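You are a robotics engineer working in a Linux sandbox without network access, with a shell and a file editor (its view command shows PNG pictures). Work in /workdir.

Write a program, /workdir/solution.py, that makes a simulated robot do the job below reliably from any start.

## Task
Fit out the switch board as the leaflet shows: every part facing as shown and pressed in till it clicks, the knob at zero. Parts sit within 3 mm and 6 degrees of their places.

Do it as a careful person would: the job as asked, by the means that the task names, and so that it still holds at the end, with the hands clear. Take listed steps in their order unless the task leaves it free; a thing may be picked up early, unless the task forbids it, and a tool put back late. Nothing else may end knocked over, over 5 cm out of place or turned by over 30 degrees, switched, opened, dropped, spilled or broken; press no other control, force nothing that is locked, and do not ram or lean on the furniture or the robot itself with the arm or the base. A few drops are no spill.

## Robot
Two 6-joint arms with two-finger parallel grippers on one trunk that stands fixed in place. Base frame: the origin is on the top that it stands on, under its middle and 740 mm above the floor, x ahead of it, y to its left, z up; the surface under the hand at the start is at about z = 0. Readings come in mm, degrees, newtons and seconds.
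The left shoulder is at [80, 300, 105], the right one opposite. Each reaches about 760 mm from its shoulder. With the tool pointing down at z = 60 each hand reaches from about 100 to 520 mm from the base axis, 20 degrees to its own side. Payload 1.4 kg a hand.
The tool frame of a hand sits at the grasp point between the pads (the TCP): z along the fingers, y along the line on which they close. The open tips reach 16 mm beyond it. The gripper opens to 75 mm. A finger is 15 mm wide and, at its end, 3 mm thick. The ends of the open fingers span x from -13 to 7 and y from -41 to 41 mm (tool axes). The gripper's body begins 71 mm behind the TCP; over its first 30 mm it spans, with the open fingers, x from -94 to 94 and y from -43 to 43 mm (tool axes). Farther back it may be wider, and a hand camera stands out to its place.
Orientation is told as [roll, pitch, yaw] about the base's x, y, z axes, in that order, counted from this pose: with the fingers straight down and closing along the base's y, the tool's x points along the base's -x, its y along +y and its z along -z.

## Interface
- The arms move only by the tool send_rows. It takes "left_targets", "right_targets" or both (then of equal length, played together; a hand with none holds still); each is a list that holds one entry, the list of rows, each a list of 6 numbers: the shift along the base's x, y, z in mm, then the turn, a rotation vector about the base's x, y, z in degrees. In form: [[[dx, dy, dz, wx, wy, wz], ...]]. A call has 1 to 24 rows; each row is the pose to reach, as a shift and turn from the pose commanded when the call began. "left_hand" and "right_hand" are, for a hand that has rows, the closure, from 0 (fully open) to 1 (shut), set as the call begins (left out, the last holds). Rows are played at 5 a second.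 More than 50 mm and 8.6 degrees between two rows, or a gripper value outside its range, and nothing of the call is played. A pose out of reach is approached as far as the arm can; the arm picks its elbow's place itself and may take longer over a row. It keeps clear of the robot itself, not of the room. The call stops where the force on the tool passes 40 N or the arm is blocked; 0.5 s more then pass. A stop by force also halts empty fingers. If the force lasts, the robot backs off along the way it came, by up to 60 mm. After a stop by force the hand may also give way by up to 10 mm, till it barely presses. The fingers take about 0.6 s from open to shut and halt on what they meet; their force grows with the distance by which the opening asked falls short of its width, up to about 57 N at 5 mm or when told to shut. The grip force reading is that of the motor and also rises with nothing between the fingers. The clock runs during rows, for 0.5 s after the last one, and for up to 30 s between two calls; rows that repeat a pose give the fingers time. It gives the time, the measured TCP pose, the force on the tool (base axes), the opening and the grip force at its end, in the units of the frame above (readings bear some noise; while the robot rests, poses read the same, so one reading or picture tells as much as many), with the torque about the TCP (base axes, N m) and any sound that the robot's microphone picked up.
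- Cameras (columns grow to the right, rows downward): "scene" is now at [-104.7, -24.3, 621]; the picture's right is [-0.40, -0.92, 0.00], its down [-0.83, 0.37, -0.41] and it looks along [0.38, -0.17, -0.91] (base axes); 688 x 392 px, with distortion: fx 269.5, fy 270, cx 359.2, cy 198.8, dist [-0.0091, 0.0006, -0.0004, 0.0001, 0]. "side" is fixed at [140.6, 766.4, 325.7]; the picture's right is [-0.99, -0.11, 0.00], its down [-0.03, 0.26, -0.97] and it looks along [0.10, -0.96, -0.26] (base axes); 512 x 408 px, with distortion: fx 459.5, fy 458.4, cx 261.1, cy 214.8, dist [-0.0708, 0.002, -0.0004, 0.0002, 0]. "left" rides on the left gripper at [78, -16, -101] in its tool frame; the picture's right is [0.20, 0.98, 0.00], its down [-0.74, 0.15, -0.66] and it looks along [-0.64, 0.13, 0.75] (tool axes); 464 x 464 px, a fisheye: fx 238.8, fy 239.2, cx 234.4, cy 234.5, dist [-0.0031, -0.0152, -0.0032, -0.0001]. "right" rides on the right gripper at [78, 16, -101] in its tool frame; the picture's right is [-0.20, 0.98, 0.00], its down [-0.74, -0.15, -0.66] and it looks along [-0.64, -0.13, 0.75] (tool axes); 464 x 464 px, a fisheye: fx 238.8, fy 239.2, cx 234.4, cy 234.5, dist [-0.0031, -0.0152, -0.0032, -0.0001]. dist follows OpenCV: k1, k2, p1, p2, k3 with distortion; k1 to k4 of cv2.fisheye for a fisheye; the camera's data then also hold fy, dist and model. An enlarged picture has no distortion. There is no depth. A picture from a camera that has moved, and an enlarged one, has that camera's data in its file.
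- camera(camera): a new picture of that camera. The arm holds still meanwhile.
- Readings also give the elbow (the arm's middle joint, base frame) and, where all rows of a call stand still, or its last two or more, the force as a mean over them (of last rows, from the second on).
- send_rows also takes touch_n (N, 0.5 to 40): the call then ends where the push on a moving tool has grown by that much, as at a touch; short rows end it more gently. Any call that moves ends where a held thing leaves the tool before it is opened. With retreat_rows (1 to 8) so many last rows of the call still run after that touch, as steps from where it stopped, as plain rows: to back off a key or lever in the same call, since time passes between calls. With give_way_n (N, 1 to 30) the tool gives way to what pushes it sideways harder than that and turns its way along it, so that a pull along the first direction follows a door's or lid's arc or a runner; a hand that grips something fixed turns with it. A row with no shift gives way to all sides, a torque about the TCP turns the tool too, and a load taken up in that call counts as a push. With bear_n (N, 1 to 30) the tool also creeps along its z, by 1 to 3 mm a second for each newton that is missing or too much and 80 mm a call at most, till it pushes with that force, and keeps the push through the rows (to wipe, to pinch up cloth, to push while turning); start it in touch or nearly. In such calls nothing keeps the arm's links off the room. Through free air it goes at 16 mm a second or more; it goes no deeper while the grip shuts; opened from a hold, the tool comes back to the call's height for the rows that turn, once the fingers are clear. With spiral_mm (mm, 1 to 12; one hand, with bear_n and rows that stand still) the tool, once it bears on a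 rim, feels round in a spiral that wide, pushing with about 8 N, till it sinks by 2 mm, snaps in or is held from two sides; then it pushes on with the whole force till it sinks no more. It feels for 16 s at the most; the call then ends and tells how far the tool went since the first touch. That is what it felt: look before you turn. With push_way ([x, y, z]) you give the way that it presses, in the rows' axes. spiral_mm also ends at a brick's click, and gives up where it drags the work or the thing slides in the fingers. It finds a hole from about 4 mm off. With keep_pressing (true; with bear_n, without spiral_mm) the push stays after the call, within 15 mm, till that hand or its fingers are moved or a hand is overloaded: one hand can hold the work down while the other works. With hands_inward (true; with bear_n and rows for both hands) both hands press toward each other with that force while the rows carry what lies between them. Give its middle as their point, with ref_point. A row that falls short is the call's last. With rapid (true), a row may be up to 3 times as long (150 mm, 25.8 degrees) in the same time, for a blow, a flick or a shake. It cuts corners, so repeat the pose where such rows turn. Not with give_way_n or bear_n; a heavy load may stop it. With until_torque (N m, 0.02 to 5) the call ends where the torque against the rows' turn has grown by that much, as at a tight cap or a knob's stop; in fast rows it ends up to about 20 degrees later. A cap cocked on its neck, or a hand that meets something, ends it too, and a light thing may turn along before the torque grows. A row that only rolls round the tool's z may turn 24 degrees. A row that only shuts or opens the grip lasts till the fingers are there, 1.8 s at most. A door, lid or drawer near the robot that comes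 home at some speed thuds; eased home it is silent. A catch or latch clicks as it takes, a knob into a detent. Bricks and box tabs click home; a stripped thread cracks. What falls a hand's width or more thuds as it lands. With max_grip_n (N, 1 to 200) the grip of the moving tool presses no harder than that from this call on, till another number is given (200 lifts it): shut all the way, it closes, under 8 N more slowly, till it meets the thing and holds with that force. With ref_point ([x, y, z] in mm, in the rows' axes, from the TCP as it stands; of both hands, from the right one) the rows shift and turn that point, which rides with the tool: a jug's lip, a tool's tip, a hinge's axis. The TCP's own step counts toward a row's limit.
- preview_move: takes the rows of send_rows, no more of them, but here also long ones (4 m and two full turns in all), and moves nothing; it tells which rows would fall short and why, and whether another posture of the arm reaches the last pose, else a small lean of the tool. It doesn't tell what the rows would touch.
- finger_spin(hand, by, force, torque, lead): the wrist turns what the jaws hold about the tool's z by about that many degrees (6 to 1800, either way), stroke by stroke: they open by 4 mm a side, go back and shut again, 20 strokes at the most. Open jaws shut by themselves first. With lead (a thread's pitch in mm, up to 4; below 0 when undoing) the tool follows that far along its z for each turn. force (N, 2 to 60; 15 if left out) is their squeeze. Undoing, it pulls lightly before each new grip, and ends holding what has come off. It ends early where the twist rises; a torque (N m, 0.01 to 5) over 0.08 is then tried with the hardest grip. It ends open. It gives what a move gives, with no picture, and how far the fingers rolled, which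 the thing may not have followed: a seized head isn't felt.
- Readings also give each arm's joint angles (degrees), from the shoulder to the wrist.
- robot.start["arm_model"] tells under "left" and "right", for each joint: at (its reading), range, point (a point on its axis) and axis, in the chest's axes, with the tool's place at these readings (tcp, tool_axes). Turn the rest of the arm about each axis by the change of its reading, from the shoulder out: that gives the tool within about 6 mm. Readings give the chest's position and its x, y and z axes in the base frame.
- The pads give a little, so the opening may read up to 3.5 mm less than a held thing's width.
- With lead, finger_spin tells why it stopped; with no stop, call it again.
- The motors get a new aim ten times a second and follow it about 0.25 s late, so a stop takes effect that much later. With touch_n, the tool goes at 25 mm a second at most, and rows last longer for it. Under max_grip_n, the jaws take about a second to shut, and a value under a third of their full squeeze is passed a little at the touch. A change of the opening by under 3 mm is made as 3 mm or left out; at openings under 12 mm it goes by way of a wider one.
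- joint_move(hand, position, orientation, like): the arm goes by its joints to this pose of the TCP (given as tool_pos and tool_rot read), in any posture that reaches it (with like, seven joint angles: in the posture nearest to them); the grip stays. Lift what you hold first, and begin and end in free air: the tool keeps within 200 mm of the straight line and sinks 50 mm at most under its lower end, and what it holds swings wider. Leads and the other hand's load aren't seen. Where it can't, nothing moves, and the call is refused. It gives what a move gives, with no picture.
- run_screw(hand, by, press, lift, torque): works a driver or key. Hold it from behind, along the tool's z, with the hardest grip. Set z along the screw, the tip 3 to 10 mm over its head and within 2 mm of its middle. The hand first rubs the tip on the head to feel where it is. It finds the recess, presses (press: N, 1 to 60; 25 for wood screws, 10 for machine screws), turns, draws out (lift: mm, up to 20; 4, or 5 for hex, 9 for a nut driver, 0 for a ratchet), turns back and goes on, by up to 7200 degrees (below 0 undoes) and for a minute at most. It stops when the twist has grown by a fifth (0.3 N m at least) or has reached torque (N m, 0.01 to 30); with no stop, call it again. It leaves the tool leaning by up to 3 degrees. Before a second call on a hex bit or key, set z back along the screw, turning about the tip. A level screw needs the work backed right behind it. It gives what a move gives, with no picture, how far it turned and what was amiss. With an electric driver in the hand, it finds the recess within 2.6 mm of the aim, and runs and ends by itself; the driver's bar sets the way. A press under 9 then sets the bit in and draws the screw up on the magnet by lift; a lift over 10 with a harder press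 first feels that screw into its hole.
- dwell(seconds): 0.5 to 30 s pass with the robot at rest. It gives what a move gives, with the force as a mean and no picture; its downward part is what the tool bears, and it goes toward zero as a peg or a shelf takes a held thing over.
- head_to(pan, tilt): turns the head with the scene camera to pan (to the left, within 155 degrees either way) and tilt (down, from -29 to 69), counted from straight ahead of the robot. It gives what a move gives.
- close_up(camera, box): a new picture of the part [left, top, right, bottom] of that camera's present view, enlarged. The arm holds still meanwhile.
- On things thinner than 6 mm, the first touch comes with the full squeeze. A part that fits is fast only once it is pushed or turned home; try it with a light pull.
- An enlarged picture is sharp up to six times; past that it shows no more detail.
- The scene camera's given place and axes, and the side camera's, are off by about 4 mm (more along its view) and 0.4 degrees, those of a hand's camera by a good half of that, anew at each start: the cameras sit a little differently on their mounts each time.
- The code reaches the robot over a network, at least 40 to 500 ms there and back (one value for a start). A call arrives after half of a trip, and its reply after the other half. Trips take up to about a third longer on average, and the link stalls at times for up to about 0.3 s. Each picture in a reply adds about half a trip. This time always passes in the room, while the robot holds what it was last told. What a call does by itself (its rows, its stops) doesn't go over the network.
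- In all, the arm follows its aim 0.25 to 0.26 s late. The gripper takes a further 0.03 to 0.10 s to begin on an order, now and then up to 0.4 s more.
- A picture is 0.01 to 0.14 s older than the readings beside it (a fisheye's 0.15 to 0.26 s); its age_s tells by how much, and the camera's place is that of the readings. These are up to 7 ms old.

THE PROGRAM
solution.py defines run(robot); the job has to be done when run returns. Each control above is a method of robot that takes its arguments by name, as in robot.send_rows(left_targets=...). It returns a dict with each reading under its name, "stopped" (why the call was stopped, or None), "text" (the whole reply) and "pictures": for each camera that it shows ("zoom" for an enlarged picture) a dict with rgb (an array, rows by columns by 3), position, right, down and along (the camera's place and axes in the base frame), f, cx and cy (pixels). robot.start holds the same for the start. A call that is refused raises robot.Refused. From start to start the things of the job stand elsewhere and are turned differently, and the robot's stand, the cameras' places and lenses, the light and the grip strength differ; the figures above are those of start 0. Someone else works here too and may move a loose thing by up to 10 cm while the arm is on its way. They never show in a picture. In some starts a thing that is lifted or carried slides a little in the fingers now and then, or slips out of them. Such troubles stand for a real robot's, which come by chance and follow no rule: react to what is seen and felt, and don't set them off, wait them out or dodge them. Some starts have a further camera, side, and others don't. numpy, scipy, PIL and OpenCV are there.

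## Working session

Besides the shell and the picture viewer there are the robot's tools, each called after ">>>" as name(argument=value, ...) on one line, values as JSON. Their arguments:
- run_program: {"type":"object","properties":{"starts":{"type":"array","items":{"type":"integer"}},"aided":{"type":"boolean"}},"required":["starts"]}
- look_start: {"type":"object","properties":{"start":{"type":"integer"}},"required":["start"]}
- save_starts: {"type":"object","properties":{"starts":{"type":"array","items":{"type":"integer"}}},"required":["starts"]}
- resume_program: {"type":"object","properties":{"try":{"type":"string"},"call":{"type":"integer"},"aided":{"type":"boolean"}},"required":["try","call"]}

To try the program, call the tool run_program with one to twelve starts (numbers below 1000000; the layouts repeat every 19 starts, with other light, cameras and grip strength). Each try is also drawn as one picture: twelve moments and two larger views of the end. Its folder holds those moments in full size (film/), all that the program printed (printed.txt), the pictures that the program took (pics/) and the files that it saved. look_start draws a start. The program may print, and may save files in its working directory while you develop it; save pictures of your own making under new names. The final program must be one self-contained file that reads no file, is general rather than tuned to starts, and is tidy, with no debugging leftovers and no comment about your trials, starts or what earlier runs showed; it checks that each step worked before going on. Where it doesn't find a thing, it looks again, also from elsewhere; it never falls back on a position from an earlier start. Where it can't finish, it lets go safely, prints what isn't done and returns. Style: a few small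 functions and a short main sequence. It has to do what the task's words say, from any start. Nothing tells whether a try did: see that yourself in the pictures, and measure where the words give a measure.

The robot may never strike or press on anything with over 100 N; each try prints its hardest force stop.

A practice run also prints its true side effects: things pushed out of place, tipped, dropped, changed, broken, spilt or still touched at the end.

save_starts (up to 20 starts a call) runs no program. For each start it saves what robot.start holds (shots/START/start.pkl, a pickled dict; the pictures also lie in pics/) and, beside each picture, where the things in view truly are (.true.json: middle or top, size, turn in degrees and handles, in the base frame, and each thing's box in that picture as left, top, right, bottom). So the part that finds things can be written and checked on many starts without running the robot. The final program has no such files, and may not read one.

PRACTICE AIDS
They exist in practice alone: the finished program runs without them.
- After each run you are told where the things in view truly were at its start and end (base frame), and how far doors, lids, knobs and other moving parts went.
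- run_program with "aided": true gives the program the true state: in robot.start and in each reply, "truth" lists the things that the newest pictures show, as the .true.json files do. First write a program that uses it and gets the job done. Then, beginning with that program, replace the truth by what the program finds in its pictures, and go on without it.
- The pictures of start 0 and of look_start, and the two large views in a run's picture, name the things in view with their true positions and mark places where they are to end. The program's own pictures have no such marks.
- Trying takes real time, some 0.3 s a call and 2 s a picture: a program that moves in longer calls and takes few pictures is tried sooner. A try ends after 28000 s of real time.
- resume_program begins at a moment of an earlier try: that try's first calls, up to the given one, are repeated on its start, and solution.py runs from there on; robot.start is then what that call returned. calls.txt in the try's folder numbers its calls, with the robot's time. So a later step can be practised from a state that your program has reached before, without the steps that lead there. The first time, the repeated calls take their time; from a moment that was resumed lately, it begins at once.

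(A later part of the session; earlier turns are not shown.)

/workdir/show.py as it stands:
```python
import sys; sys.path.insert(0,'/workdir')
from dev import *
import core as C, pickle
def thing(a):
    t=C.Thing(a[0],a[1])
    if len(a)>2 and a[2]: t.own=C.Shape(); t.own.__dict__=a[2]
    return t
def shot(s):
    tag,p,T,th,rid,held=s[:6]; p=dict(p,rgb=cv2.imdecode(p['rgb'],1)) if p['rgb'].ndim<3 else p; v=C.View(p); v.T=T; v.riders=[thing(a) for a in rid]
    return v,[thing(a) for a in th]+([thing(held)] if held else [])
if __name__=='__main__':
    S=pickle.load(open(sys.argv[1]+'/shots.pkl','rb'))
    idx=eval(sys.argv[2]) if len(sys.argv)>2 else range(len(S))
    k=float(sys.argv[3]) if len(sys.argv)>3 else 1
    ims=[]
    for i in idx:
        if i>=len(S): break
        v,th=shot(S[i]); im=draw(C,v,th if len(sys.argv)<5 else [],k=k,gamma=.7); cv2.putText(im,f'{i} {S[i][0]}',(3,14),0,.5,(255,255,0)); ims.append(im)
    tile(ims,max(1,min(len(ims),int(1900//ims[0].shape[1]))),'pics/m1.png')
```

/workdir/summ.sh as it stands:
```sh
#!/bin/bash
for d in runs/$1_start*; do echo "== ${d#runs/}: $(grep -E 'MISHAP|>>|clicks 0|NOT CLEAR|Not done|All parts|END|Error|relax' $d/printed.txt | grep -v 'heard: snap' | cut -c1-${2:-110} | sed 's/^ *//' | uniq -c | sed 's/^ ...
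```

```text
                                                                                                                                                                                                                                                                                                                                                                                                                                                                                                                                                                                                                                                                                                                                                                                                                                                                                                                                                                                                                                                                                                                                                                                                                                                                                                                                                                                                                                                                                                                                                                                                                                                                                                                                                                                                                                                                                                                                                                                                                                                                                                                                                                                                                                                                                                                                                                                                                                                                                   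                                                                                                               .

start 201: the program ran to its end; ended at 850 s after 615 calls; force stops 0; side effects: none; picture: runs/018_start201/film.png
truly, at the start (base frame, mm): surface box middle [333.0, -3.0, 19.0], turned -93.0 degrees; switch module middle [390.0, 333.0, 23.0], turned -90.0 degrees; switch module middle [390.0, 289.0, 23.0], turned -90.0 degrees; switch module middle [390.0, 245.0, 23.0], turned -90.0 degrees; switch module middle [390.0, 201.0, 23.0], turned -90.0 degrees; switch module middle [390.0, 157.0, 23.0], turned -90.0 degrees; fan regulator module middle [310.0, 201.0, 26.0], turned -90.0 degrees; socket module middle [310.0, 325.0, 21.0], turned -90.0 degrees; fuse module middle [230.0, 291.0, 21.0], turned -90.0 degrees; pilot lamp module middle [230.0, 335.0, 22.0], turned -90.0 degrees; geyser switch module middle [310.0, 263.0, 23.0], turned -90.0 degrees; cover plate middle [302.0, -291.0, 28.0], turned -89.0 degrees; regulator knob middle [420.0, -290.0, 13.0], turned -89.0 degrees; fuse carrier middle [230.0, 245.0, 21.0], turned -90.0 degrees; night lamp middle [230.0, 175.0, 32.0], turned -90.0 degrees; cover plate tray middle [322.0, -291.0, 12.0], turned -89.0 degrees
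truly, at the end (base frame, mm): surface box middle [331.0, -4.0, 19.0], turned -93.0 degrees; switch module middle [294.0, -58.0, 33.0], turned -93.0 degrees; switch module middle [364.0, -16.0, 33.0], turned -93.0 degrees; switch module middle [365.0, 6.0, 33.0], turned -93.0 degrees; switch module middle [366.0, 28.0, 33.0], turned -93.0 degrees; switch module middle [368.0, 51.0, 33.0], turned -93.0 degrees; fan regulator module middle [363.0, -50.0, 36.0], turned -93.0 degrees; socket module middle [296.0, -24.0, 31.0], turned -93.0 degrees; fuse module middle [300.0, 54.0, 31.0], turned -93.0 degrees; pilot lamp module middle [298.0, 32.0, 32.0], turned -93.0 degrees; geyser switch module middle [297.0, 9.0, 33.0], turned -93.0 degrees; cover plate middle [331.0, -4.0, 42.0], turned -93.0 degrees; regulator knob middle [363.0, -50.0, 56.0], turned -92.0 degrees; fuse carrier middle [300.0, 54.0, 48.0], turned -93.0 degrees; night lamp middle [296.0, -24.0, 58.0], turned -93.0 degrees; cover plate tray middle [322.0, -291.0, 12.0], turned -89.0 degrees
                                                                                                                                                                                                                                                                                                                                                                                                                                                                                                                                                                                                                                                                                                                                                                                                                                                                                                                                                                                                                                                                                                                                                                                                                                                                                                                                                                           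                                                                                                                                                                                                                                                                                                                                                                                                                                                                                                                                                                                                                                                                                                                                                                                                                                                                                                                                                                                                                                                                                                                                                                                                                       .

start 204: the program ran to its end; ended at 838 s after 623 calls; force stops 0; side effects: none; picture: runs/018_start204/film.png
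truly, at the start (base frame, mm): surface box middle [358.0, -37.0, 19.0], turned -94.0 degrees; switch module middle [440.0, 333.0, 23.0], turned -90.0 degrees; switch module middle [440.0, 289.0, 23.0], turned -90.0 degrees; switch module middle [440.0, 245.0, 23.0], turned -90.0 degrees; switch module middle [440.0, 201.0, 23.0], turned -90.0 degrees; switch module middle [440.0, 157.0, 23.0], turned -90.0 degrees; fan regulator module middle [360.0, 201.0, 26.0], turned -90.0 degrees; socket module middle [360.0, 325.0, 21.0], turned -90.0 degrees; fuse module middle [280.0, 291.0, 21.0], turned -90.0 degrees; pilot lamp module middle [280.0, 335.0, 22.0], turned -90.0 degrees; geyser switch module middle [360.0, 263.0, 23.0], turned -90.0 degrees; cover plate middle [323.0, -318.0, 28.0], turned -78.0 degrees; regulator knob middle [439.0, -294.0, 13.0], turned -78.0 degrees; fuse carrier middle [280.0, 245.0, 21.0], turned -90.0 degrees; night lamp middle [280.0, 175.0, 32.0], turned -90.0 degrees; module tray middle [360.0, 245.0, 11.0], turned -90.0 degrees
truly, at the end (base frame, mm): surface box middle [356.0, -38.0, 19.0], turned -94.0 degrees; switch module middle [318.0, -92.0, 33.0], turned -94.0 degrees; switch module middle [390.0, -52.0, 33.0], turned -94.0 degrees; switch module middle [391.0, -30.0, 33.0], turned -94.0 degrees; switch module middle [393.0, -7.0, 33.0], turned -94.0 degrees; switch module middle [394.0, 15.0, 33.0], turned -94.0 degrees; fan regulator module middle [387.0, -86.0, 36.0], turned -94.0 degrees; socket module middle [321.0, -58.0, 31.0], turned -94.0 degrees; fuse module middle [327.0, 20.0, 31.0], turned -95.0 degrees; pilot lamp module middle [325.0, -2.0, 32.0], turned -94.0 degrees; geyser switch module middle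 [323.0, -25.0, 33.0], turned -94.0 degrees; cover plate middle [356.0, -38.0, 42.0], turned -94.0 degrees; regulator knob middle [387.0, -86.0, 56.0], turned -94.0 degrees; fuse carrier middle [327.0, 20.0, 48.0], turned -95.0 degrees; night lamp middle [321.0, -58.0, 58.0], turned -94.0 degrees; cover plate tray middle [343.0, -314.0, 12.0], turned -78.0 degrees
                                                                                                                                                                                                                                                                                                                                                                                                                                                                                                                                                                                                                                                                                                                                                                                                                                                                                                                                                                                                                                                                                                                                                                                                                                                                                                                                                                                                                                                                                                                                                                                                                                                                                                                                                                                                                                                                                                                                                                                                                                                                                                                 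                                                                                                                                                                                                                                                                                                                                                                                                                                                                                 .

start 191: the program ran to its end; ended at 873 s after 550 calls; force stops 0; side effects: none; picture: runs/018_start191/film.png
truly, at the start (base frame, mm): surface box middle [340.0, -20.0, 19.0], turned -90.0 degrees; switch module middle [440.0, 333.0, 23.0], turned -90.0 degrees; switch module middle [440.0, 289.0, 23.0], turned -90.0 degrees; switch module middle [440.0, 245.0, 23.0], turned -90.0 degrees; switch module middle [440.0, 201.0, 23.0], turned -90.0 degrees; switch module middle [440.0, 157.0, 23.0], turned -90.0 degrees; fan regulator module middle [360.0, 201.0, 26.0], turned -90.0 degrees; socket module middle [360.0, 325.0, 21.0], turned -90.0 degrees; fuse module middle [280.0, 291.0, 21.0], turned -90.0 degrees; pilot lamp module middle [280.0, 335.0, 22.0], turned -90.0 degrees; geyser switch module middle [360.0, 263.0, 23.0], turned -90.0 degrees; cover plate middle [363.0, -264.0, 28.0], turned -90.0 degrees; regulator knob middle [481.0, -265.0, 13.0], turned -90.0 degrees; fuse carrier middle [280.0, 245.0, 21.0], turned -90.0 degrees; night lamp middle [280.0, 175.0, 32.0], turned -90.0 degrees; cover plate tray middle [383.0, -264.0, 12.0], turned -90.0 degrees
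truly, at the end (base frame, mm): surface box middle [340.0, -19.0, 19.0], turned -90.0 degrees; switch module middle [306.0, -76.0, 33.0], turned -90.0 degrees; switch module middle [374.0, -31.0, 33.0], turned -90.0 degrees; switch module middle [374.0, -8.0, 33.0], turned -90.0 degrees; switch module middle [374.0, 14.0, 33.0], turned -90.0 degrees; switch module middle [374.0, 37.0, 33.0], turned -90.0 degrees; fan regulator module middle [374.0, -64.0, 36.0], turned -90.0 degrees; socket module middle [306.0, -42.0, 31.0], turned -90.0 degrees; fuse module middle [306.0, 37.0, 31.0], turned -90.0 degrees; pilot lamp module middle [306.0, 14.0, 32.0], turned -90.0 degrees; geyser switch module middle [306.0, -8.0, 33.0], turned -90.0 degrees; cover plate middle [340.0, -19.0, 42.0], turned -90.0 degrees; regulator knob middle [374.0, -64.0, 56.0], turned -89.0 degrees; fuse carrier middle [306.0, 37.0, 48.0], turned -90.0 degrees; night lamp middle [306.0, -42.0, 58.0], turned -90.0 degrees; cover plate tray middle [383.0, -264.0, 12.0], turned -90.0 degrees
                                                                                                                                                                                                                                                                                                                                                                                                                                                                                                                                                                                                                                                                                                                                                                                                                                                                                                                                                                                                                                                                                                                                                                                                                                                                                                                                                                       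                                                                                                                                                                                                                                                                                                                                                                                                                                                                                                                                                                                                                                                                                                                                                                                                                                                                                                                                                                                                                                                                                                                                                                                                                           .
```

```bash
cd /workdir && ./summ.sh 018; grep -n -v '^ *$' runs/018_start203/printed.txt | cut -c1-200 | sed -n 1,200p
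```

```text
== 018_start190: All parts have clicked home.|END 992.8|
== 018_start191: relax [ 2.8 -4.  29.5]|MISHAP 495.0 the pilot isn't where it was|All parts have clicked home.|END 873.1|
== 018_start192: 4 NOT CLEAR right|3 NOT CLEAR left|8 NOT CLEAR right|6 NOT CLEAR left|11 NOT CLEAR right|MISHAP 931.4 the knob is out of reach|All parts have clicked home.|END 1160.6|
== 018_start193: All parts have clicked home.|END 765.8|
== 018_start196: >> 648.3 stopped in row 7 (left hand): the held thing left the tool; the commanded pose is now the measured|relax [ 0.4 -0.1  0.7]|MISHAP 649.1 the regulator slipped out of the fingers|All parts have clicked home.|END 1195.3|
== 018_start200: NOT CLEAR right|All parts have clicked home.|END 1029.8|
== 018_start201: MISHAP 50.4 the switch isn't where it was|2 NOT CLEAR left|All parts have clicked home.|END 850.0|
== 018_start202: All parts have clicked home.|END 953.0|
== 018_start203: MISHAP 100.1 the left hand doesn't come to its place|MISHAP 186.7 the left hand doesn't come to its place|MISHAP 481.0 not found: box, switch|MISHAP 787.5 not found: box, switch|MISHAP 1065.7 not found: box, switch|MISHAP 1392.2 not found: box, switch|MISHAP 1392.2 too many setbacks|Not done: switch, switch, switch, switch, switch, socket, regulator, geyser, pilot, fuse, cover, carrier, knob|MISHAP 1463.3 the left hand doesn't come to its place|END 1472.4|
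== 018_start204: relax [ 2.  -3.5 30.4]|All parts have clicked home.|END 838.4|
== 018_start207: relax [ 0.3  2.5 31.3]|All parts have clicked home.|END 1099.3|
== 018_start208: All parts have clicked home.|END 967.5|
1:PART switch -2.5 1 t 0.0
2:  SELECT tra:0.54 box:0.79 kno:0.87 tra:0.73 swi:0.80 swi:0.76 swi:0.79 swi:0.82 swi:0.84 soc:0.80 reg:0.69 gey:0.70 pil:0.79 fus:0.83 car:0.71 lam:0.60 cov:0.75 | missing [] | rest [(0.43, 'carrier
3:  SURVEY 5.8 box(336,-123,-0;-91) tra(356,142,-0;89) tra(358,-388,0;99) kno(458,-375,4;-81) swi(440,228,4;-91) fus(280,188,4;-91) swi(440,184,4;-91) swi(438,52,4;-91) soc(360,221,4;-90) swi(439,140,
4:  pick left 14 180 [438.08  52.39   4.  ] opening 62.25
5:    #0 look 0.75 [ -1.57 -19.69  16.57  -4.94  -7.23   0.97]
6:   approach [  1.1   23.46 -83.29   5.43   7.45  -0.23] ('switch', 0.72, 202)
7:    #1 look 0.72 [-1.15  0.87 -2.65 -0.09 -0.58 -0.21]
8:   align [ 2.79 -1.41  7.23 -0.35  0.17 -0.37] ('switch', 0.73, 194)
9:    #2 look 0.74 [ 0.49  0.09  0.09 -0.04 -0.14  0.03]
10:   align [-1.28 -0.25 -5.58  0.42  0.77  0.28] ('switch', 0.69, 204)
11:    #3 look 0.73 [-0.22  0.6   0.13 -0.14 -0.21  0.18]
12:   pick [-0.73 -0.14 -1.68  0.29  0.33 -0.33] ('switch', 0.73, 168)
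13:   width 43.6
14:    #4 examine 0.72 [-0.24  0.29 -0.62  0.05 -0.09  0.2 ] cam [-0.91  0.38  0.26] sq [0.29 0.05 0.2 ]
15:    #5 look 0.84 [-1.43 -1.58 -0.9  -0.89 -0.32  0.55]
16:    #6 examine 0.81 [ 0.11 -0.06 -0.01  0.13  0.37 -0.11] cam [-0.13 -0.32 -0.47] sq [0.23 0.18 0.09]
17:   approach [-23.6   16.21  15.09   2.76   4.8   -0.49] ('box', 0.73, 173)
18:    #7 look 0.82 [-2.63  3.19 -6.34  0.98  0.98 -0.16]
19:    #8 examine 0.82 [0.   0.   0.03 0.02 0.03 0.02] cam [-0.64 -0.29 -0.41] sq [0.23 0.2  0.11]
20:   align [-23.25  16.95  14.48   3.51   4.41  -0.14] ('box', 0.57, 175)
21:    #9 look 0.82 [ 1.7  -1.35  4.3  -0.69 -0.65  0.05]
22:    #10 examine 0.83 [ 0.03 -0.01  0.    0.    0.07 -0.01] cam [-0.08 -0.35 -0.26] sq [0.23 0.2  0.1 ]
23:   align [-21.88  17.94  15.5    3.41   3.72  -0.24] ('box', 0.74, 173)
24:    #11 look 0.82 [-0.6   1.18 -0.25 -0.02  0.05  0.01]
25:    #12 examine 0.81 [ 0.    0.01  0.01 -0.    0.03 -0.01] cam [-0.23 -0.08 -0.38] sq [0.23 0.2  0.09]
26:   align [-22.    18.41  15.18   3.35   3.95  -0.22] ('box', 0.73, 173)
27:    #13 look 0.84 [ 1.34 -0.24  1.53 -0.27 -0.13  0.11]
28:    #14 examine 0.8 [ 0.04 -0.01 -0.04  0.03  0.04  0.05] cam [-0.03 -0.28 -0.25] sq [0.22 0.23 0.14]
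29:   align [-21.38  18.42  15.35   3.48   3.93   0.  ] ('box', 0.72, 174)
30:    #15 look 0.82 [-0.18  0.83  0.2  -0.02 -0.01  0.05]
31:    #16 examine 0.79 [-0.05  0.04  0.03 -0.09 -0.04 -0.11] cam [-0.17 -0.18 -0.35] sq [0.26 0.13 0.03]
32:   align [-21.48  18.95  15.28   3.87   3.71  -0.4 ] ('box', 0.72, 175)
33:    #17 look 0.83 [ 0.95 -0.12  0.79 -0.09  0.06  0.03]
34:    #18 examine 0.81 [-0.    0.01  0.01 -0.02  0.   -0.05] cam [-0.07 -0.31 -0.26] sq [ 0.27  0.11 -0.02]
35:   align [-20.95  19.7   15.33   3.48   3.99  -0.03] ('box', 0.73, 188)
36:    #19 look 0.83 [ 0.    0.13  0.44 -0.03 -0.01  0.09]
37:    #20 examine 0.81 [ 0.03 -0.02 -0.03  0.05  0.03  0.06] cam [-0.16 -0.27 -0.27] sq [0.25 0.16 0.04]
38:   align [-20.8   20.66  15.26   3.73   3.76   0.17] ('box', 0.72, 185)
39:    #21 look 0.82 [ 0.44  0.03  0.28 -0.06  0.02  0.06]
40:    #22 examine 0.8 [ 0.1   0.01 -0.09 -0.05  0.27 -0.07] cam [-0.05 -0.26 -0.32] sq [ 0.27  0.12 -0.02]
41:   align [-20.23  21.82  16.52   3.54   3.76  -0.2 ] ('box', 0.72, 188)
42:    #23 look 0.82 [-0.38  0.48 -0.11  0.05  0.06  0.02]
43:    #24 examine 0.79 [ 0.07 -0.02 -0.05  0.05  0.1   0.06] cam [-0.2  -0.14 -0.34] sq [0.24 0.17 0.03]
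44:   align [-20.37  22.32  16.41   3.55   3.82  -0.19] ('box', 0.71, 191)
45:MISHAP 100.1 the left hand doesn't come to its place
46:the left hand doesn't come to its place
47:  SELECT tra:0.54 box:0.79 tra:0.71 swi:0.76 swi:0.75 swi:0.82 swi:0.84 soc:0.78 reg:0.69 gey:0.69 pil:0.78 fus:0.83 car:0.72 lam:0.59 cov:0.75 kno:0.86 | missing [] | rest [(0.46, 'carrier'), (0.4
48:  SURVEY 113.0 box(336,-123,-0;-91) tra(356,142,-0;89) tra(359,-388,0;99) kno(458,-376,4;-81) swi(440,227,4;-90) fus(280,187,4;-91) swi(440,184,4;-91) soc(360,220,4;-90) pil(281,231,4;-90) swi(439,
49:    #25 look 0.67 [-6.35 -7.2  15.96 -6.63 -5.62  0.22]
50:    #26 examine 0.85 [-0.05  0.06  0.06 -0.08 -0.05 -0.09] cam [-0.34  0.26 -0.15] sq [ 0.3   0.08 -0.05]
51:   approach [ 12.81  13.41 -15.91   6.02   3.63   0.26] ('box', 0.7, 369)
52:    #27 look 0.64 [-3.86 -1.25  0.58 -1.42 -0.3   0.98]
53:    #28 examine 0.85 [ 0.9  -0.48 -0.91  0.88  2.03 -0.86] cam [-0.26 -0.16 -0.23] sq [-0.18  0.94 -0.93]
54:   align [-0.15 23.27 36.46  3.86 -0.28 -0.57] ('box', 0.5, 267)
55:    #29 look 0.65 [-1.38  0.45 -0.41  0.1   0.21  0.19]
56:    #30 examine 0.86 [0.27 0.01 0.03 0.01 0.66 0.02] cam [-0.36 -0.17 -0.21] sq [-0.17  0.94 -0.92]
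57:   align [-0.12 23.22 36.47  3.67 -0.54 -0.46] ('box', 0.52, 267)
58:    #31 look 0.65 [-1.8   1.17 -3.8   0.6   0.75  0.14]
59:    #32 examine 0.85 [ 0.26  0.07 -0.03 -0.13  0.6   0.01] cam [-0.36 -0.02 -0.38] sq [-0.1   0.79 -0.92]
60:   align [-0.07 23.52 36.39  3.63 -0.74 -0.22] ('box', 0.51, 267)
61:    #33 look 0.66 [ 0.46 -3.95  3.89 -0.55 -0.48  0.4 ]
62:    #34 examine 0.85 [ 0.26  0.05 -0.09 -0.12  0.52 -0.  ] cam [-0.19 -0.26  0.1 ] sq [-0.05  0.67 -0.93]
63:   align [ 0.49 22.9  36.88  3.17 -0.86 -0.2 ] ('box', 0.51, 266)
64:    #35 look 0.67 [-1.49 -0.36 -0.32 -0.05 -0.04  0.43]
65:    #36 examine 0.85 [-0.04  0.04  0.04 -0.06 -0.02 -0.03] cam [-0.31 -0.1  -0.09] sq [-0.01  0.61 -0.96]
66:   align [ 0.45 23.27 36.53  3.46 -0.51 -0.2 ] ('box', 0.53, 266)
67:    #37 look 0.66 [-1.97  0.52 -2.34  0.32  0.55  0.19]
68:    #38 examine 0.86 [ 0.4   0.06 -0.11 -0.15  0.89  0.09] cam [-0.37  0.01 -0.27] sq [ 0.05  0.45 -0.88]
69:   align [ 0.43 23.28 36.45  3.23 -0.66 -0.17] ('box', 0.52, 265)
70:    #39 look 0.71 [-5.43  0.48 -4.95  0.64  0.57  0.58]
71:    #40 examine 0.85 [ 0.24  0.02 -0.15 -0.06  0.35  0.01] cam [-0.35  0.17 -0.17] sq [ 0.07  0.38 -0.87]
72:   align [ 0.39 22.89 35.94  3.42 -0.04 -0.15] ('box', 0.43, 265)
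73:    #41 look 0.69 [ 0.35 -2.09  2.29 -0.29 -0.25  0.14]
74:    #42 examine 0.87 [ 0.32  0.14 -0.06 -0.31  0.85 -0.  ] cam [-0.2  -0.23  0.02] sq [ 0.21  0.06 -0.87]
75:   align [ 0.93 22.84 36.74  3.23 -0.48 -0.29] ('box', 0.52, 264)
76:    #43 look 0.69 [ 0.95 -4.31  6.83 -1.12 -1.06  0.12]
77:    #44 examine 0.85 [ 0.11  0.02 -0.01 -0.04  0.3   0.05] cam [0.02 0.23 0.2 ] sq [ 0.24  0.01 -0.82]
78:   align [ 1.22 22.43 36.85  3.42 -0.82 -0.26] ('box', 0.46, 267)
79:MISHAP 186.7 the left hand doesn't come to its place
80:the left hand doesn't come to its place
81:  SELECT tra:0.53 tra:0.53 cov:0.70 kno:0.87 reg:0.70 gey:0.55 pil:0.52 fus:0.72 car:0.68 lam:0.57 | missing ['box', 'switch', 'socket'] | rest [(0.47, 'carrier'), (0.47, 'carrier'), (0.46, 'carrie
82:  SELECT tra:0.53 cov:0.70 kno:0.87 gey:0.55 pil:0.52 tra:0.53 reg:0.75 fus:0.80 car:0.69 lam:0.59 | missing ['box', 'switch', 'socket'] | rest [(0.47, 'carrier'), (0.47, 'carrier'), (0.46, 'carrie
83:  SELECT cov:0.70 kno:0.87 pil:0.52 tra:0.53 reg:0.75 fus:0.80 car:0.69 lam:0.59 tra:0.54 gey:0.59 | missing ['box', 'switch', 'socket'] | rest [(0.49, 'carrier'), (0.49, 'carrier'), (0.49, 'carrie
84:    #45 look 0.75 [ 6.68  0.71  6.9   2.39 -8.97  0.05]
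85:  SELECT cov:0.70 kno:0.87 pil:0.52 tra:0.53 fus:0.80 car:0.69 lam:0.59 tra:0.54 gey:0.59 swi:0.55 soc:0.57 reg:0.82 | missing ['box', 'switch'] | rest [(0.51, 'carrier'), (0.5, 'carrier'), (0.5, '
86:    #46 look 0.52 [-4.34 -2.05  0.31 -3.1   0.36  0.76]
87:  SELECT cov:0.70 kno:0.87 pil:0.52 tra:0.53 fus:0.80 car:0.69 lam:0.59 tra:0.54 gey:0.59 swi:0.55 soc:0.57 reg:0.82 | missing ['box', 'switch'] | rest [(0.57, 'carrier'), (0.56, 'carrier'), (0.51,
88:    #47 look 0.74 [ -7.48 -13.05  -8.28  -1.38  -1.08   0.2 ]
89:  SELECT cov:0.70 kno:0.87 pil:0.52 tra:0.53 fus:0.80 car:0.69 lam:0.59 tra:0.54 gey:0.59 swi:0.55 soc:0.57 reg:0.82 | missing ['box', 'switch'] | rest [(0.57, 'carrier'), (0.56, 'carrier'), (0.56,
90:    #48 look 0.79 [-6.77  4.4   3.71  1.88 -0.75 -3.52]
91:  SELECT cov:0.70 kno:0.87 pil:0.52 tra:0.53 fus:0.80 car:0.69 lam:0.59 tra:0.54 gey:0.59 swi:0.55 soc:0.57 reg:0.82 | missing ['box', 'switch'] | rest [(0.57, 'carrier'), (0.56, 'carrier'), (0.56,
92:    #49 look 0.84 [ 0.95 -6.21  0.39 -0.81  0.74  0.35]
93:  SELECT cov:0.70 kno:0.87 pil:0.52 tra:0.53 fus:0.80 car:0.69 lam:0.59 tra:0.54 gey:0.59 swi:0.55 soc:0.57 reg:0.82 | missing ['box', 'switch'] | rest [(0.57, 'carrier'), (0.56, 'carrier'), (0.56,
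94:    #50 look 0.72 [ 4.17 -3.9  -6.79 -0.73 -0.43 -0.78]
95:  SELECT cov:0.70 kno:0.87 pil:0.52 tra:0.53 fus:0.80 car:0.69 tra:0.54 gey:0.59 swi:0.55 soc:0.57 reg:0.82 lam:0.60 | missing ['box', 'switch'] | rest [(0.57, 'carrier'), (0.56, 'carrier'), (0.56,
96:MISHAP 481.0 not found: box, switch
97:not found: box, switch
98:  SELECT tra:0.68 tra:0.53 cov:0.70 swi:0.66 swi:0.42 soc:0.75 reg:0.72 gey:0.60 pil:0.58 fus:0.75 car:0.64 lam:0.58 kno:0.87 | missing ['box', 'switch'] | rest [(0.48, 'carrier'), (0.47, 'carrier'
99:  SELECT tra:0.68 tra:0.53 cov:0.70 soc:0.75 reg:0.72 gey:0.60 pil:0.58 kno:0.87 swi:0.44 fus:0.84 car:0.67 lam:0.60 swi:0.67 | missing ['box', 'switch'] | rest [(0.48, 'carrier'), (0.47, 'carrier'
100:  SELECT tra:0.68 cov:0.70 reg:0.72 pil:0.58 kno:0.87 swi:0.44 fus:0.84 car:0.67 lam:0.60 swi:0.67 tra:0.56 soc:0.79 gey:0.61 | missing ['box', 'switch'] | rest [(0.5, 'carrier'), (0.5, 'carrier')
101:    #51 look 0.73 [ 5.95  1.25  5.03  2.4  -9.56  0.62]
102:  SELECT tra:0.68 cov:0.70 pil:0.58 kno:0.87 swi:0.44 fus:0.84 car:0.67 lam:0.60 swi:0.67 tra:0.56 soc:0.79 gey:0.61 reg:0.83 | missing ['box', 'switch'] | rest [(0.5, 'carrier'), (0.5, 'carrier')
103:    #52 look 0.58 [-4.39 -3.5   1.29 -3.07  0.5   0.39]
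104:  SELECT tra:0.68 cov:0.70 pil:0.58 kno:0.87 swi:0.44 fus:0.84 car:0.67 lam:0.60 swi:0.67 tra:0.56 soc:0.79 gey:0.61 reg:0.83 | missing ['box', 'switch'] | rest [(0.55, 'carrier'), (0.54, 'carrier
105:    #53 look 0.74 [ -7.04 -12.44  -8.28  -1.18  -0.78  -0.04]
106:  SELECT tra:0.68 cov:0.70 pil:0.58 kno:0.87 swi:0.44 fus:0.84 car:0.67 lam:0.60 swi:0.67 tra:0.56 soc:0.79 gey:0.61 reg:0.83 | missing ['box', 'switch'] | rest [(0.57, 'carrier'), (0.57, 'carrier
107:    #54 look 0.8 [-6.74  4.73  3.8   2.19 -0.77 -3.25]
108:  SELECT tra:0.68 cov:0.70 pil:0.58 kno:0.87 swi:0.44 fus:0.84 car:0.67 lam:0.60 swi:0.67 tra:0.56 soc:0.79 gey:0.61 reg:0.83 | missing ['box', 'switch'] | rest [(0.57, 'carrier'), (0.57, 'carrier
109:    #55 look 0.85 [ 0.41 -6.63  0.06 -0.92  0.7   0.22]
110:  SELECT tra:0.68 cov:0.70 pil:0.58 kno:0.87 swi:0.44 fus:0.84 car:0.67 lam:0.60 swi:0.67 tra:0.56 soc:0.79 gey:0.61 reg:0.83 | missing ['box', 'switch'] | rest [(0.57, 'carrier'), (0.57, 'carrier
111:    #56 look 0.71 [ 5.54 -3.87 -6.55 -0.74 -0.58 -0.9 ]
112:  SELECT tra:0.68 cov:0.70 pil:0.58 kno:0.87 swi:0.44 fus:0.84 car:0.67 lam:0.60 swi:0.67 tra:0.56 soc:0.79 gey:0.61 reg:0.83 | missing ['box', 'switch'] | rest [(0.57, 'carrier'), (0.57, 'carrier
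113:MISHAP 787.5 not found: box, switch
114:not found: box, switch
115:  SELECT tra:0.68 tra:0.53 kno:0.87 swi:0.61 swi:0.45 soc:0.75 reg:0.65 gey:0.61 pil:0.58 fus:0.75 car:0.67 lam:0.57 cov:0.69 | missing ['box', 'switch'] | rest [(0.46, 'carrier'), (0.45, 'carrier
116:  SELECT tra:0.68 tra:0.53 kno:0.87 soc:0.75 gey:0.61 pil:0.58 car:0.67 cov:0.69 fus:0.84 swi:0.46 reg:0.72 lam:0.61 swi:0.67 | missing ['box', 'switch'] | rest [(0.46, 'carrier'), (0.45, 'carrier
117:  SELECT tra:0.68 kno:0.87 gey:0.61 pil:0.58 car:0.67 cov:0.69 fus:0.84 swi:0.46 reg:0.72 lam:0.61 swi:0.67 tra:0.54 soc:0.78 | missing ['box', 'switch'] | rest [(0.5, 'carrier'), (0.5, 'carrier')
118:    #57 look 0.75 [ 5.83  0.81  4.51  2.13 -9.31  0.49]
119:  SELECT tra:0.68 kno:0.87 gey:0.61 pil:0.58 car:0.67 cov:0.69 fus:0.84 swi:0.46 lam:0.61 swi:0.67 tra:0.54 soc:0.78 reg:0.84 | missing ['box', 'switch'] | rest [(0.5, 'carrier'), (0.5, 'carrier')
120:    #58 look 0.58 [-6.76 -2.8   0.8  -2.92 -0.32  0.52]
121:  SELECT tra:0.68 kno:0.87 gey:0.61 pil:0.58 car:0.67 cov:0.69 fus:0.84 swi:0.46 lam:0.61 swi:0.67 tra:0.54 soc:0.78 reg:0.84 | missing ['box', 'switch'] | rest [(0.59, 'carrier'), (0.58, 'carrier
122:    #59 look 0.74 [ -4.89 -14.02  -7.18  -1.31  -0.21   0.04]
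123:  SELECT tra:0.68 kno:0.87 gey:0.61 pil:0.58 car:0.67 cov:0.69 fus:0.84 swi:0.46 lam:0.61 swi:0.67 tra:0.54 soc:0.78 reg:0.84 | missing ['box', 'switch'] | rest [(0.59, 'carrier'), (0.58, 'carrier
124:    #60 look 0.79 [-6.87  5.22  3.39  2.07 -0.85 -3.41]
125:  SELECT tra:0.68 kno:0.87 gey:0.61 pil:0.58 car:0.67 cov:0.69 fus:0.84 swi:0.46 lam:0.61 swi:0.67 tra:0.54 soc:0.78 reg:0.84 | missing ['box', 'switch'] | rest [(0.59, 'carrier'), (0.58, 'carrier
126:    #61 look 0.84 [ 0.45 -6.62  0.18 -0.98  0.67  0.28]
127:  SELECT tra:0.68 kno:0.87 gey:0.61 pil:0.58 car:0.67 cov:0.69 fus:0.84 swi:0.46 lam:0.61 swi:0.67 tra:0.54 soc:0.78 reg:0.84 | missing ['box', 'switch'] | rest [(0.59, 'carrier'), (0.58, 'carrier
128:    #62 look 0.7 [ 5.   -3.42 -6.2  -0.61 -0.45 -0.93]
129:  SELECT tra:0.68 kno:0.87 gey:0.61 pil:0.58 car:0.67 cov:0.69 fus:0.84 swi:0.46 lam:0.61 swi:0.67 tra:0.54 soc:0.78 reg:0.84 | missing ['box', 'switch'] | rest [(0.59, 'carrier'), (0.58, 'carrier
130:MISHAP 1065.7 not found: box, switch
131:not found: box, switch
132:  SELECT tra:0.68 tra:0.53 cov:0.69 kno:0.87 swi:0.65 soc:0.74 reg:0.64 gey:0.61 pil:0.57 fus:0.74 car:0.65 lam:0.57 | missing ['box', 'switch'] | rest [(0.49, 'carrier'), (0.48, 'carrier'), (0.48
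133:  SELECT tra:0.68 tra:0.53 cov:0.69 kno:0.87 swi:0.65 soc:0.74 gey:0.61 pil:0.57 swi:0.47 fus:0.84 reg:0.71 car:0.68 lam:0.62 | missing ['box', 'switch'] | rest [(0.49, 'carrier'), (0.48, 'carrier
134:  SELECT tra:0.68 cov:0.69 kno:0.87 swi:0.65 gey:0.61 pil:0.57 swi:0.47 fus:0.84 car:0.68 lam:0.62 tra:0.56 soc:0.78 reg:0.75 | missing ['box', 'switch'] | rest [(0.51, 'carrier'), (0.5, 'carrier'
135:    #63 look 0.75 [ 6.14  1.12  4.42  2.22 -9.3   0.57]
136:  SELECT tra:0.68 cov:0.69 kno:0.87 swi:0.65 gey:0.61 pil:0.57 swi:0.47 fus:0.84 car:0.68 lam:0.62 tra:0.56 soc:0.78 reg:0.83 | missing ['box', 'switch'] | rest [(0.51, 'carrier'), (0.5, 'carrier'
137:    #64 look 0.62 [-0.58 -5.27 -0.95 -3.13  0.05  0.01]
138:  SELECT tra:0.68 cov:0.69 kno:0.87 swi:0.65 gey:0.61 pil:0.57 swi:0.47 fus:0.84 car:0.68 lam:0.62 tra:0.56 soc:0.78 reg:0.83 | missing ['box', 'switch'] | rest [(0.59, 'carrier'), (0.55, 'carrier
139:    #65 look 0.73 [-10.43 -10.04  -5.95  -1.1   -0.51   0.27]
140:  SELECT tra:0.68 cov:0.69 kno:0.87 swi:0.65 gey:0.61 pil:0.57 swi:0.47 fus:0.84 car:0.68 lam:0.62 tra:0.56 soc:0.78 reg:0.83 | missing ['box', 'switch'] | rest [(0.59, 'carrier'), (0.55, 'carrier
141:    #66 look 0.8 [-6.44  5.37  3.37  2.02 -0.92 -3.38]
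142:  SELECT tra:0.68 cov:0.69 kno:0.87 swi:0.65 gey:0.61 pil:0.57 swi:0.47 fus:0.84 car:0.68 lam:0.62 tra:0.56 soc:0.78 reg:0.83 | missing ['box', 'switch'] | rest [(0.59, 'carrier'), (0.55, 'carrier
143:    #67 look 0.84 [ 0.22 -6.8   0.57 -0.99  0.86  0.22]
144:  SELECT tra:0.68 cov:0.69 kno:0.87 swi:0.65 gey:0.61 pil:0.57 swi:0.47 fus:0.84 car:0.68 lam:0.62 tra:0.56 soc:0.78 reg:0.83 | missing ['box', 'switch'] | rest [(0.59, 'carrier'), (0.55, 'carrier
145:    #68 look 0.72 [ 4.62 -3.5  -6.22 -0.67 -0.54 -0.72]
146:  SELECT tra:0.68 cov:0.69 kno:0.87 swi:0.65 gey:0.61 pil:0.57 swi:0.47 fus:0.84 car:0.68 lam:0.62 tra:0.56 soc:0.78 reg:0.83 | missing ['box', 'switch'] | rest [(0.59, 'carrier'), (0.55, 'carrier
147:MISHAP 1392.2 not found: box, switch
148:not found: box, switch
149:MISHAP 1392.2 too many setbacks
150:Not done: switch, switch, switch, switch, switch, socket, regulator, geyser, pilot, fuse, cover, carrier, knob, lamp
151:  relay [170.   0.]
152:    #69 look 0.78 [-0.11  0.23 -0.49  0.11  0.12  0.1 ]
153:    #70 examine 0.9 [-1.71  0.12  0.47 -0.07 -3.39  0.81] cam [-0.  0.  0.] sq [ 0.35 -0.03 -0.01]
154:   approach [ 11.41 -40.68 -20.24 -10.67  -5.12   1.94] None
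155:    #71 look 0.63 [-0.66  0.19 -0.42  0.09  0.16 -0.11]
156:    #72 examine 0.9 [-0.01  0.01  0.01 -0.02  0.02 -0.03] cam [-0.  0. -0.] sq [ 0.37 -0.05 -0.04]
157:   align [  8.2  -39.4   -2.2   -8.41  -2.33   0.4 ] None
158:    #73 look 0.72 [ 0.    0.01  0.   -0.02 -0.    0.02]
159:    #74 examine 0.89 [-0.04 -0.01  0.02  0.02 -0.04  0.01] cam [ 0. -0.  0.] sq [ 0.36 -0.04 -0.03]
160:   align [  8.03 -38.02  -2.39  -7.7   -1.87   0.11] None
161:    #75 look 0.64 [-0.06 -0.36  0.45 -0.24 -0.1  -0.02]
162:    #76 examine 0.89 [-0.03 -0.01  0.02  0.05 -0.04  0.03] cam [0. 0. 0.] sq [0.35 0.02 0.  ]
163:   align [  8.68 -37.08  -2.24  -7.19  -1.7   -0.15] None
164:    #77 look 0.72 [ 0.18 -0.11  0.36 -0.15 -0.17  0.02]
165:    #78 examine 0.89 [-0.04 -0.01  0.01  0.02 -0.06 -0.  ] cam [-0. -0.  0.] sq [0.34 0.04 0.  ]
166:   align [  8.83 -36.53  -1.54  -7.19  -1.74  -0.14] None
167:    #79 look 0.67 [ 0.87 -0.77  1.15 -0.37 -0.33  0.07]
168:    #80 examine 0.89 [-0.02 -0.01 -0.01  0.02 -0.06  0.  ] cam [0. 0. 0.] sq [0.33 0.06 0.  ]
169:   align [  8.62 -36.12  -0.62  -6.94  -1.68  -0.58] None
170:    #81 look 0.65 [-0.72 -1.05  1.2  -0.41 -0.23 -0.45]
171:    #82 examine 0.88 [-0.03  0.    0.   -0.   -0.06 -0.  ] cam [ 0. -0.  0.] sq [ 0.33  0.06 -0.  ]
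172:   align [ 10.33 -34.56  -1.9   -6.99  -1.37   0.11] None
173:    #83 look 0.66 [ 0.81  0.19 -0.09 -0.   -0.05  0.29]
174:    #84 examine 0.88 [-0.02 -0.    0.01  0.01 -0.03 -0.01] cam [-0.01 -0.   -0.  ] sq [ 0.33  0.06 -0.01]
175:   align [  9.57 -34.6   -0.95  -6.68  -1.5   -0.36] None
176:    #85 look 0.63 [ 0.57  0.13  0.04 -0.05 -0.07  0.21]
177:    #86 examine 0.88 [-0.03 -0.01 -0.    0.03 -0.06  0.02] cam [ 0.02  0.01 -0.01] sq [0.32 0.09 0.02]
178:   align [  9.5  -33.94  -1.22  -6.85  -1.41  -0.24] None
179:    #87 look 0.63 [ 0.05  0.27 -0.31  0.06 -0.    0.07]
180:    #88 examine 0.89 [-0.02  0.01  0.   -0.01 -0.04 -0.02] cam [-0. -0.  0.] sq [ 0.32  0.08 -0.  ]
181:   align [  9.62 -33.31  -1.04  -6.62  -1.81  -0.31] None
182:MISHAP 1463.3 the left hand doesn't come to its place
183:END 1472.4
184:                                                                                                                                                                                                    
```

View /workdir/runs/018_start203/film.png

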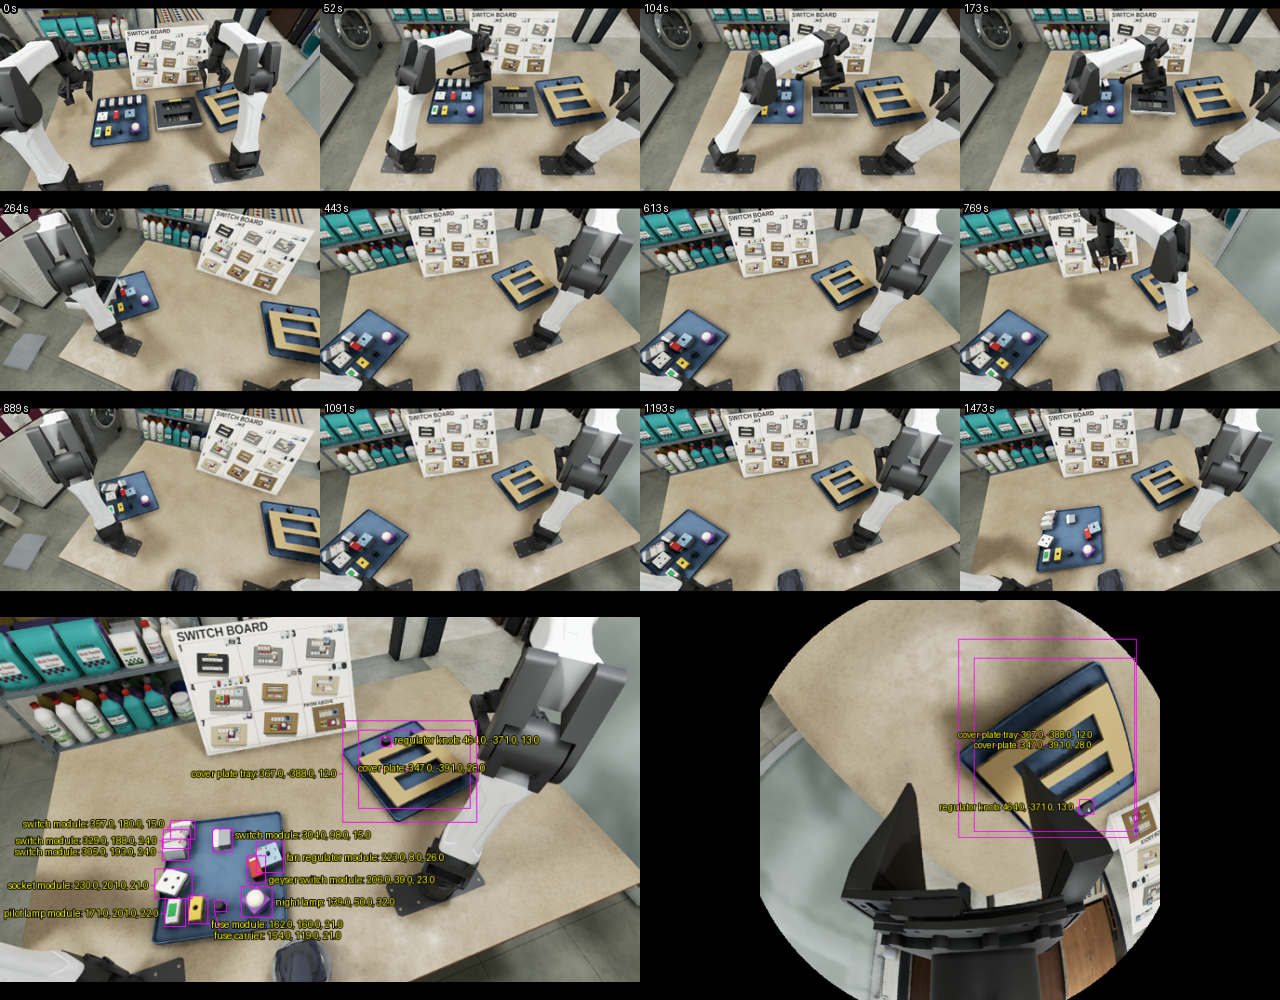

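```bash
cd /workdir && ls runs/018_start203 | head; sed -n 1,110p runs/018_start203/calls.txt | cut -c1-170; cat /tmp/q.py
```

```text
calls.txt
film
film.png
pics
printed.txt
shots.pkl
solution.py
1 2.9 s send_rows
2 5.8 s send_rows
3 7.3 s head_to
4 7.7 s camera
5 10.2 s close_up
6 17.6 s close_up
7 24.7 s close_up
8 32.3 s preview_move
9 38.0 s send_rows
10 40.1 s send_rows
11 40.5 s camera
12 44.3 s send_rows
13 44.7 s camera
14 48.1 s send_rows
15 48.5 s camera
16 51.5 s send_rows
17 51.9 s camera
18 54.7 s send_rows
19 57.0 s send_rows
20 57.4 s close_up
21 60.4 s send_rows
22 60.8 s camera
23 61.9 s close_up
24 64.9 s send_rows
25 65.2 s camera
26 66.4 s close_up
27 69.3 s send_rows
28 69.7 s camera
29 70.8 s close_up
30 73.8 s send_rows
31 74.1 s camera
32 75.3 s close_up
33 78.2 s send_rows
34 78.6 s camera
35 79.8 s close_up
36 82.7 s send_rows
37 83.0 s camera
38 84.2 s close_up
39 87.2 s send_rows
40 87.5 s camera
41 88.5 s close_up
42 91.4 s send_rows
43 91.8 s camera
44 92.8 s close_up
45 95.7 s send_rows
46 96.1 s camera
47 97.2 s close_up
48 100.1 s send_rows
49 100.5 s camera
50 101.6 s close_up
51 103.9 s send_rows
52 106.1 s send_rows
53 111.8 s send_rows
54 113.0 s send_rows
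55 114.4 s head_to
56 114.8 s camera
57 117.4 s close_up
58 124.8 s close_up
59 132.1 s close_up
60 145.3 s send_rows
61 146.4 s send_rows
62 146.8 s camera
63 147.9 s close_up
64 151.2 s send_rows
65 151.6 s camera
66 152.8 s close_up
67 155.8 s send_rows
68 156.1 s camera
69 157.2 s close_up
70 160.4 s send_rows
71 160.7 s camera
72 161.9 s close_up
73 164.8 s send_rows
74 165.1 s camera
75 166.2 s close_up
76 169.1 s send_rows
77 169.5 s camera
78 170.6 s close_up
79 173.5 s send_rows
80 173.8 s camera
81 175.0 s close_up
82 177.9 s send_rows
83 178.2 s camera
84 179.4 s close_up
85 182.3 s send_rows
86 182.7 s camera
87 183.8 s close_up
88 186.7 s send_rows
89 187.1 s camera
90 188.3 s close_up
91 190.8 s send_rows
92 193.2 s send_rows
93 198.9 s send_rows
94 200.4 s send_rows
95 201.8 s head_to
96 202.1 s camera
97 204.7 s close_up
98 211.2 s close_up
99 218.7 s close_up
100 225.3 s close_up
101 233.1 s head_to
102 233.5 s camera
103 235.3 s close_up
104 240.9 s close_up
105 249.9 s close_up
106 256.6 s close_up
107 264.0 s close_up
108 270.5 s close_up
109 278.0 s close_up
110 286.1 s close_up
import sys; sys.path.insert(0,'/workdir')
from dev import *
import core as C,pickle
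np.set_printoptions(precision=1,suppress=True,linewidth=200)
run,side,idx=sys.argv[1],sys.argv[2],eval(sys.argv[3])
st=pickle.load(open(f'/workdir/shots/{int(run.split("start")[1])%19}/start.pkl','rb'))
ch=C.Chain(st['arm_model'][side],st['chest position']); print(ch.range.T)
lens=C.inv(C.read_pose(st,side))@C.View(st['pictures'][side]).T
S=pickle.load(open(f'runs/{run}/shots.pkl','rb'))
for i in idx:
    if S[i][0]!='look': continue
    d=dict(S[i][1],rgb=np.zeros((4,4,3),np.uint8)); R=C.View(d).T@C.inv(lens); q,m=ch.inverse(R,margin=0)
    J=ch.forward(q,True)[1]
    print(i,R[:3,3],'q',q,round(m,1),'sink',12*np.linalg.solve(J,[0,0,-1,0,0,0]),'true-read',C.step_to(R,S[i][2]@C.inv(lens)))
```

```bash
cd /workdir && python3 show.py runs/018_start203 "[0,5,7,23,25,27,29,43]" 0.8 && echo ok
```

```text
ok
```

```bash
cd /workdir && python3 /tmp/q.py 018_start203 left "[0,1,2,3,5,7,9,11,23,25,27,29,31,43,45,46,47,69,71,73]"
```

```text
[[-148.  -88.   23.  -88.    2. -118.]
 [ 173.  118.  175.   88.  178.  118.]]
0 [441.9  52.9 119.3] q [ 33.   38.1  54.   76.5  77.7 -57.2] 0.0 sink [-0.  -0.8  4.1 -3.3 -0.   0. ] true-read [ -5.3 -12.9   6.   -3.   -4.4   0.9]
1 [440.4  76.5  56.8] q [ 30.9  44.8  56.7  77.2  78.3 -59.5] 0.0 sink [ 0.  -0.1  3.  -2.8  0.   0. ] true-read [ -4.1 -12.6   2.4  -3.   -4.9   0.8]
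2 [444.7  75.5  69. ] q [ 30.6  45.4  52.9  79.9  77.9 -60.4] 0.0 sink [-0.  -0.4  3.4 -3.   0.  -0. ] true-read [ -4.1 -12.6   3.   -3.1  -5.    0.8]
3 [443.7  74.5  41.9] q [ 30.7  45.6  58.7  74.2  77.9 -59.6] 0.0 sink [ 0.   0.   2.7 -2.7 -0.   0. ] true-read [ -3.7 -11.9   2.9  -3.1  -5.1   0.9]
5 [402.4 -57.6  77.1] q [ 46.9  57.8  28.3  83.7  81.5 -43.3] 0.0 sink [-0.  -3.1  8.9 -5.8  0.  -0. ] true-read [-11.4 -12.3   2.6  -4.1  -4.1   1. ]
7 [403.  -57.5  77.4] q [ 46.5  56.8  30.2  82.5  80.6 -43.7] 0.0 sink [ 0.  -2.7  7.9 -5.3  0.   0. ] true-read [-11.8 -12.1   2.2  -4.   -3.9   0.9]
9 [402.9 -59.3  78.2] q [ 46.5  59.   25.7  85.   80.1 -43.5] 0.0 sink [-0.  -4.1 10.8 -6.8 -0.   0. ] true-read [-12.8 -11.5   1.2  -4.   -3.9   0.9]
11 [403.  -60.6  78.8] q [ 46.7  60.   23.7  86.   80.3 -43.4] 0.0 sink [ 0.  -5.2 13.  -7.9 -0.   0. ] true-read [-13.2 -10.3   0.7  -4.   -3.9   0.9]
23 [400.1 -63.2  75.9] q [ 47.   58.5  27.4  83.7  80.  -43.2] 0.0 sink [-0.  -3.4  9.5 -6.1 -0.   0. ] true-read [-12.  -10.9   2.1  -4.3  -4.    1. ]
25 [367.5 -71.1 105.9] q [ 49.9  48.5  39.1  79.4  79.  -40.4] 0.0 sink [-0.  -1.7  5.9 -4.2 -0.   0. ] true-read [-9.9  1.7  3.8 -4.  -3.4  0.2]
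27 [387.7 -82.5  53.3] q [ 48.4  61.1  27.6  81.5  77.1 -41.8] 0.0 sink [ 0.  -2.8  8.3 -5.5 -0.   0. ] true-read [-14.3   1.    3.7  -5.2  -3.7   1.1]
29 [390.4 -83.5  53.7] q [ 48.1  62.2  25.4  82.4  76.4 -42.7] 0.0 sink [ 0.  -3.6  9.9 -6.3 -0.   0. ] true-read [-16.3   1.3   3.1  -5.1  -3.4   1.3]
31 [390.5 -82.8  53.3] q [ 47.8  61.3  27.3  81.4  75.7 -43. ] 0.0 sink [-0.  -2.9  8.5 -5.6  0.  -0. ] true-read [-16.1  -0.2   3.3  -5.1  -3.4   1.4]
43 [405.2 -74.9  52.2] q [ 45.1  62.2  26.   82.3  71.6 -50.3] 0.0 sink [-0.  -3.3  9.3 -6.   0.  -0. ] true-read [-26.8  -8.4   4.   -4.9  -3.5   3. ]
45 [343.  387.5 171.8] q [-14.6  14.   77.9  86.4  90.4 -16.1] 0.0 sink [ 0.  -0.6  3.5 -2.9 -0.   0. ] true-read [ 0.4  0.3  5.6  1.5 -5.7 -0.2]
46 [380.9 115.2 165.1] q [26.4 28.9 58.5 87.9 88.4 24.7] 0.0 sink [ 0.  -1.   4.4 -3.4  0.  -0. ] true-read [-5.4 -7.   6.4 -3.  -4.3  0.9]
47 [231.3  51.8 134.2] q [50.6 18.6 81.6 86.1 92.6 48.3] 0.0 sink [-0.  -0.2  3.  -2.8 -0.   0. ] true-read [-13.1 -25.7  -2.   -4.7  -4.4   0.7]
69 [168.9  69.2  58.6] q [ 63.4   8.  111.3  62.6  79.8 -32.5] 0.0 sink [-0.   0.7  2.  -2.7 -0.   0. ] true-read [ -5.3 -24.6   1.6  -3.9  -3.    0.9]
71 [170.7  69.4  54.5] q [ 63.9   4.9 115.1  58.   81.7 -30.5] 0.0 sink [-0.   0.7  2.  -2.8  0.  -0. ] true-read [ -6.  -24.4   2.6  -3.8  -2.7   0.7]
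73 [170.4  68.7  54.2] q [ 64.1   4.3 115.7  57.1  81.9 -30.1] 0.0 sink [-0.   0.7  2.  -2.8 -0.  -0. ] true-read [ -6.  -24.6   3.1  -3.9  -2.7   0.7]
```

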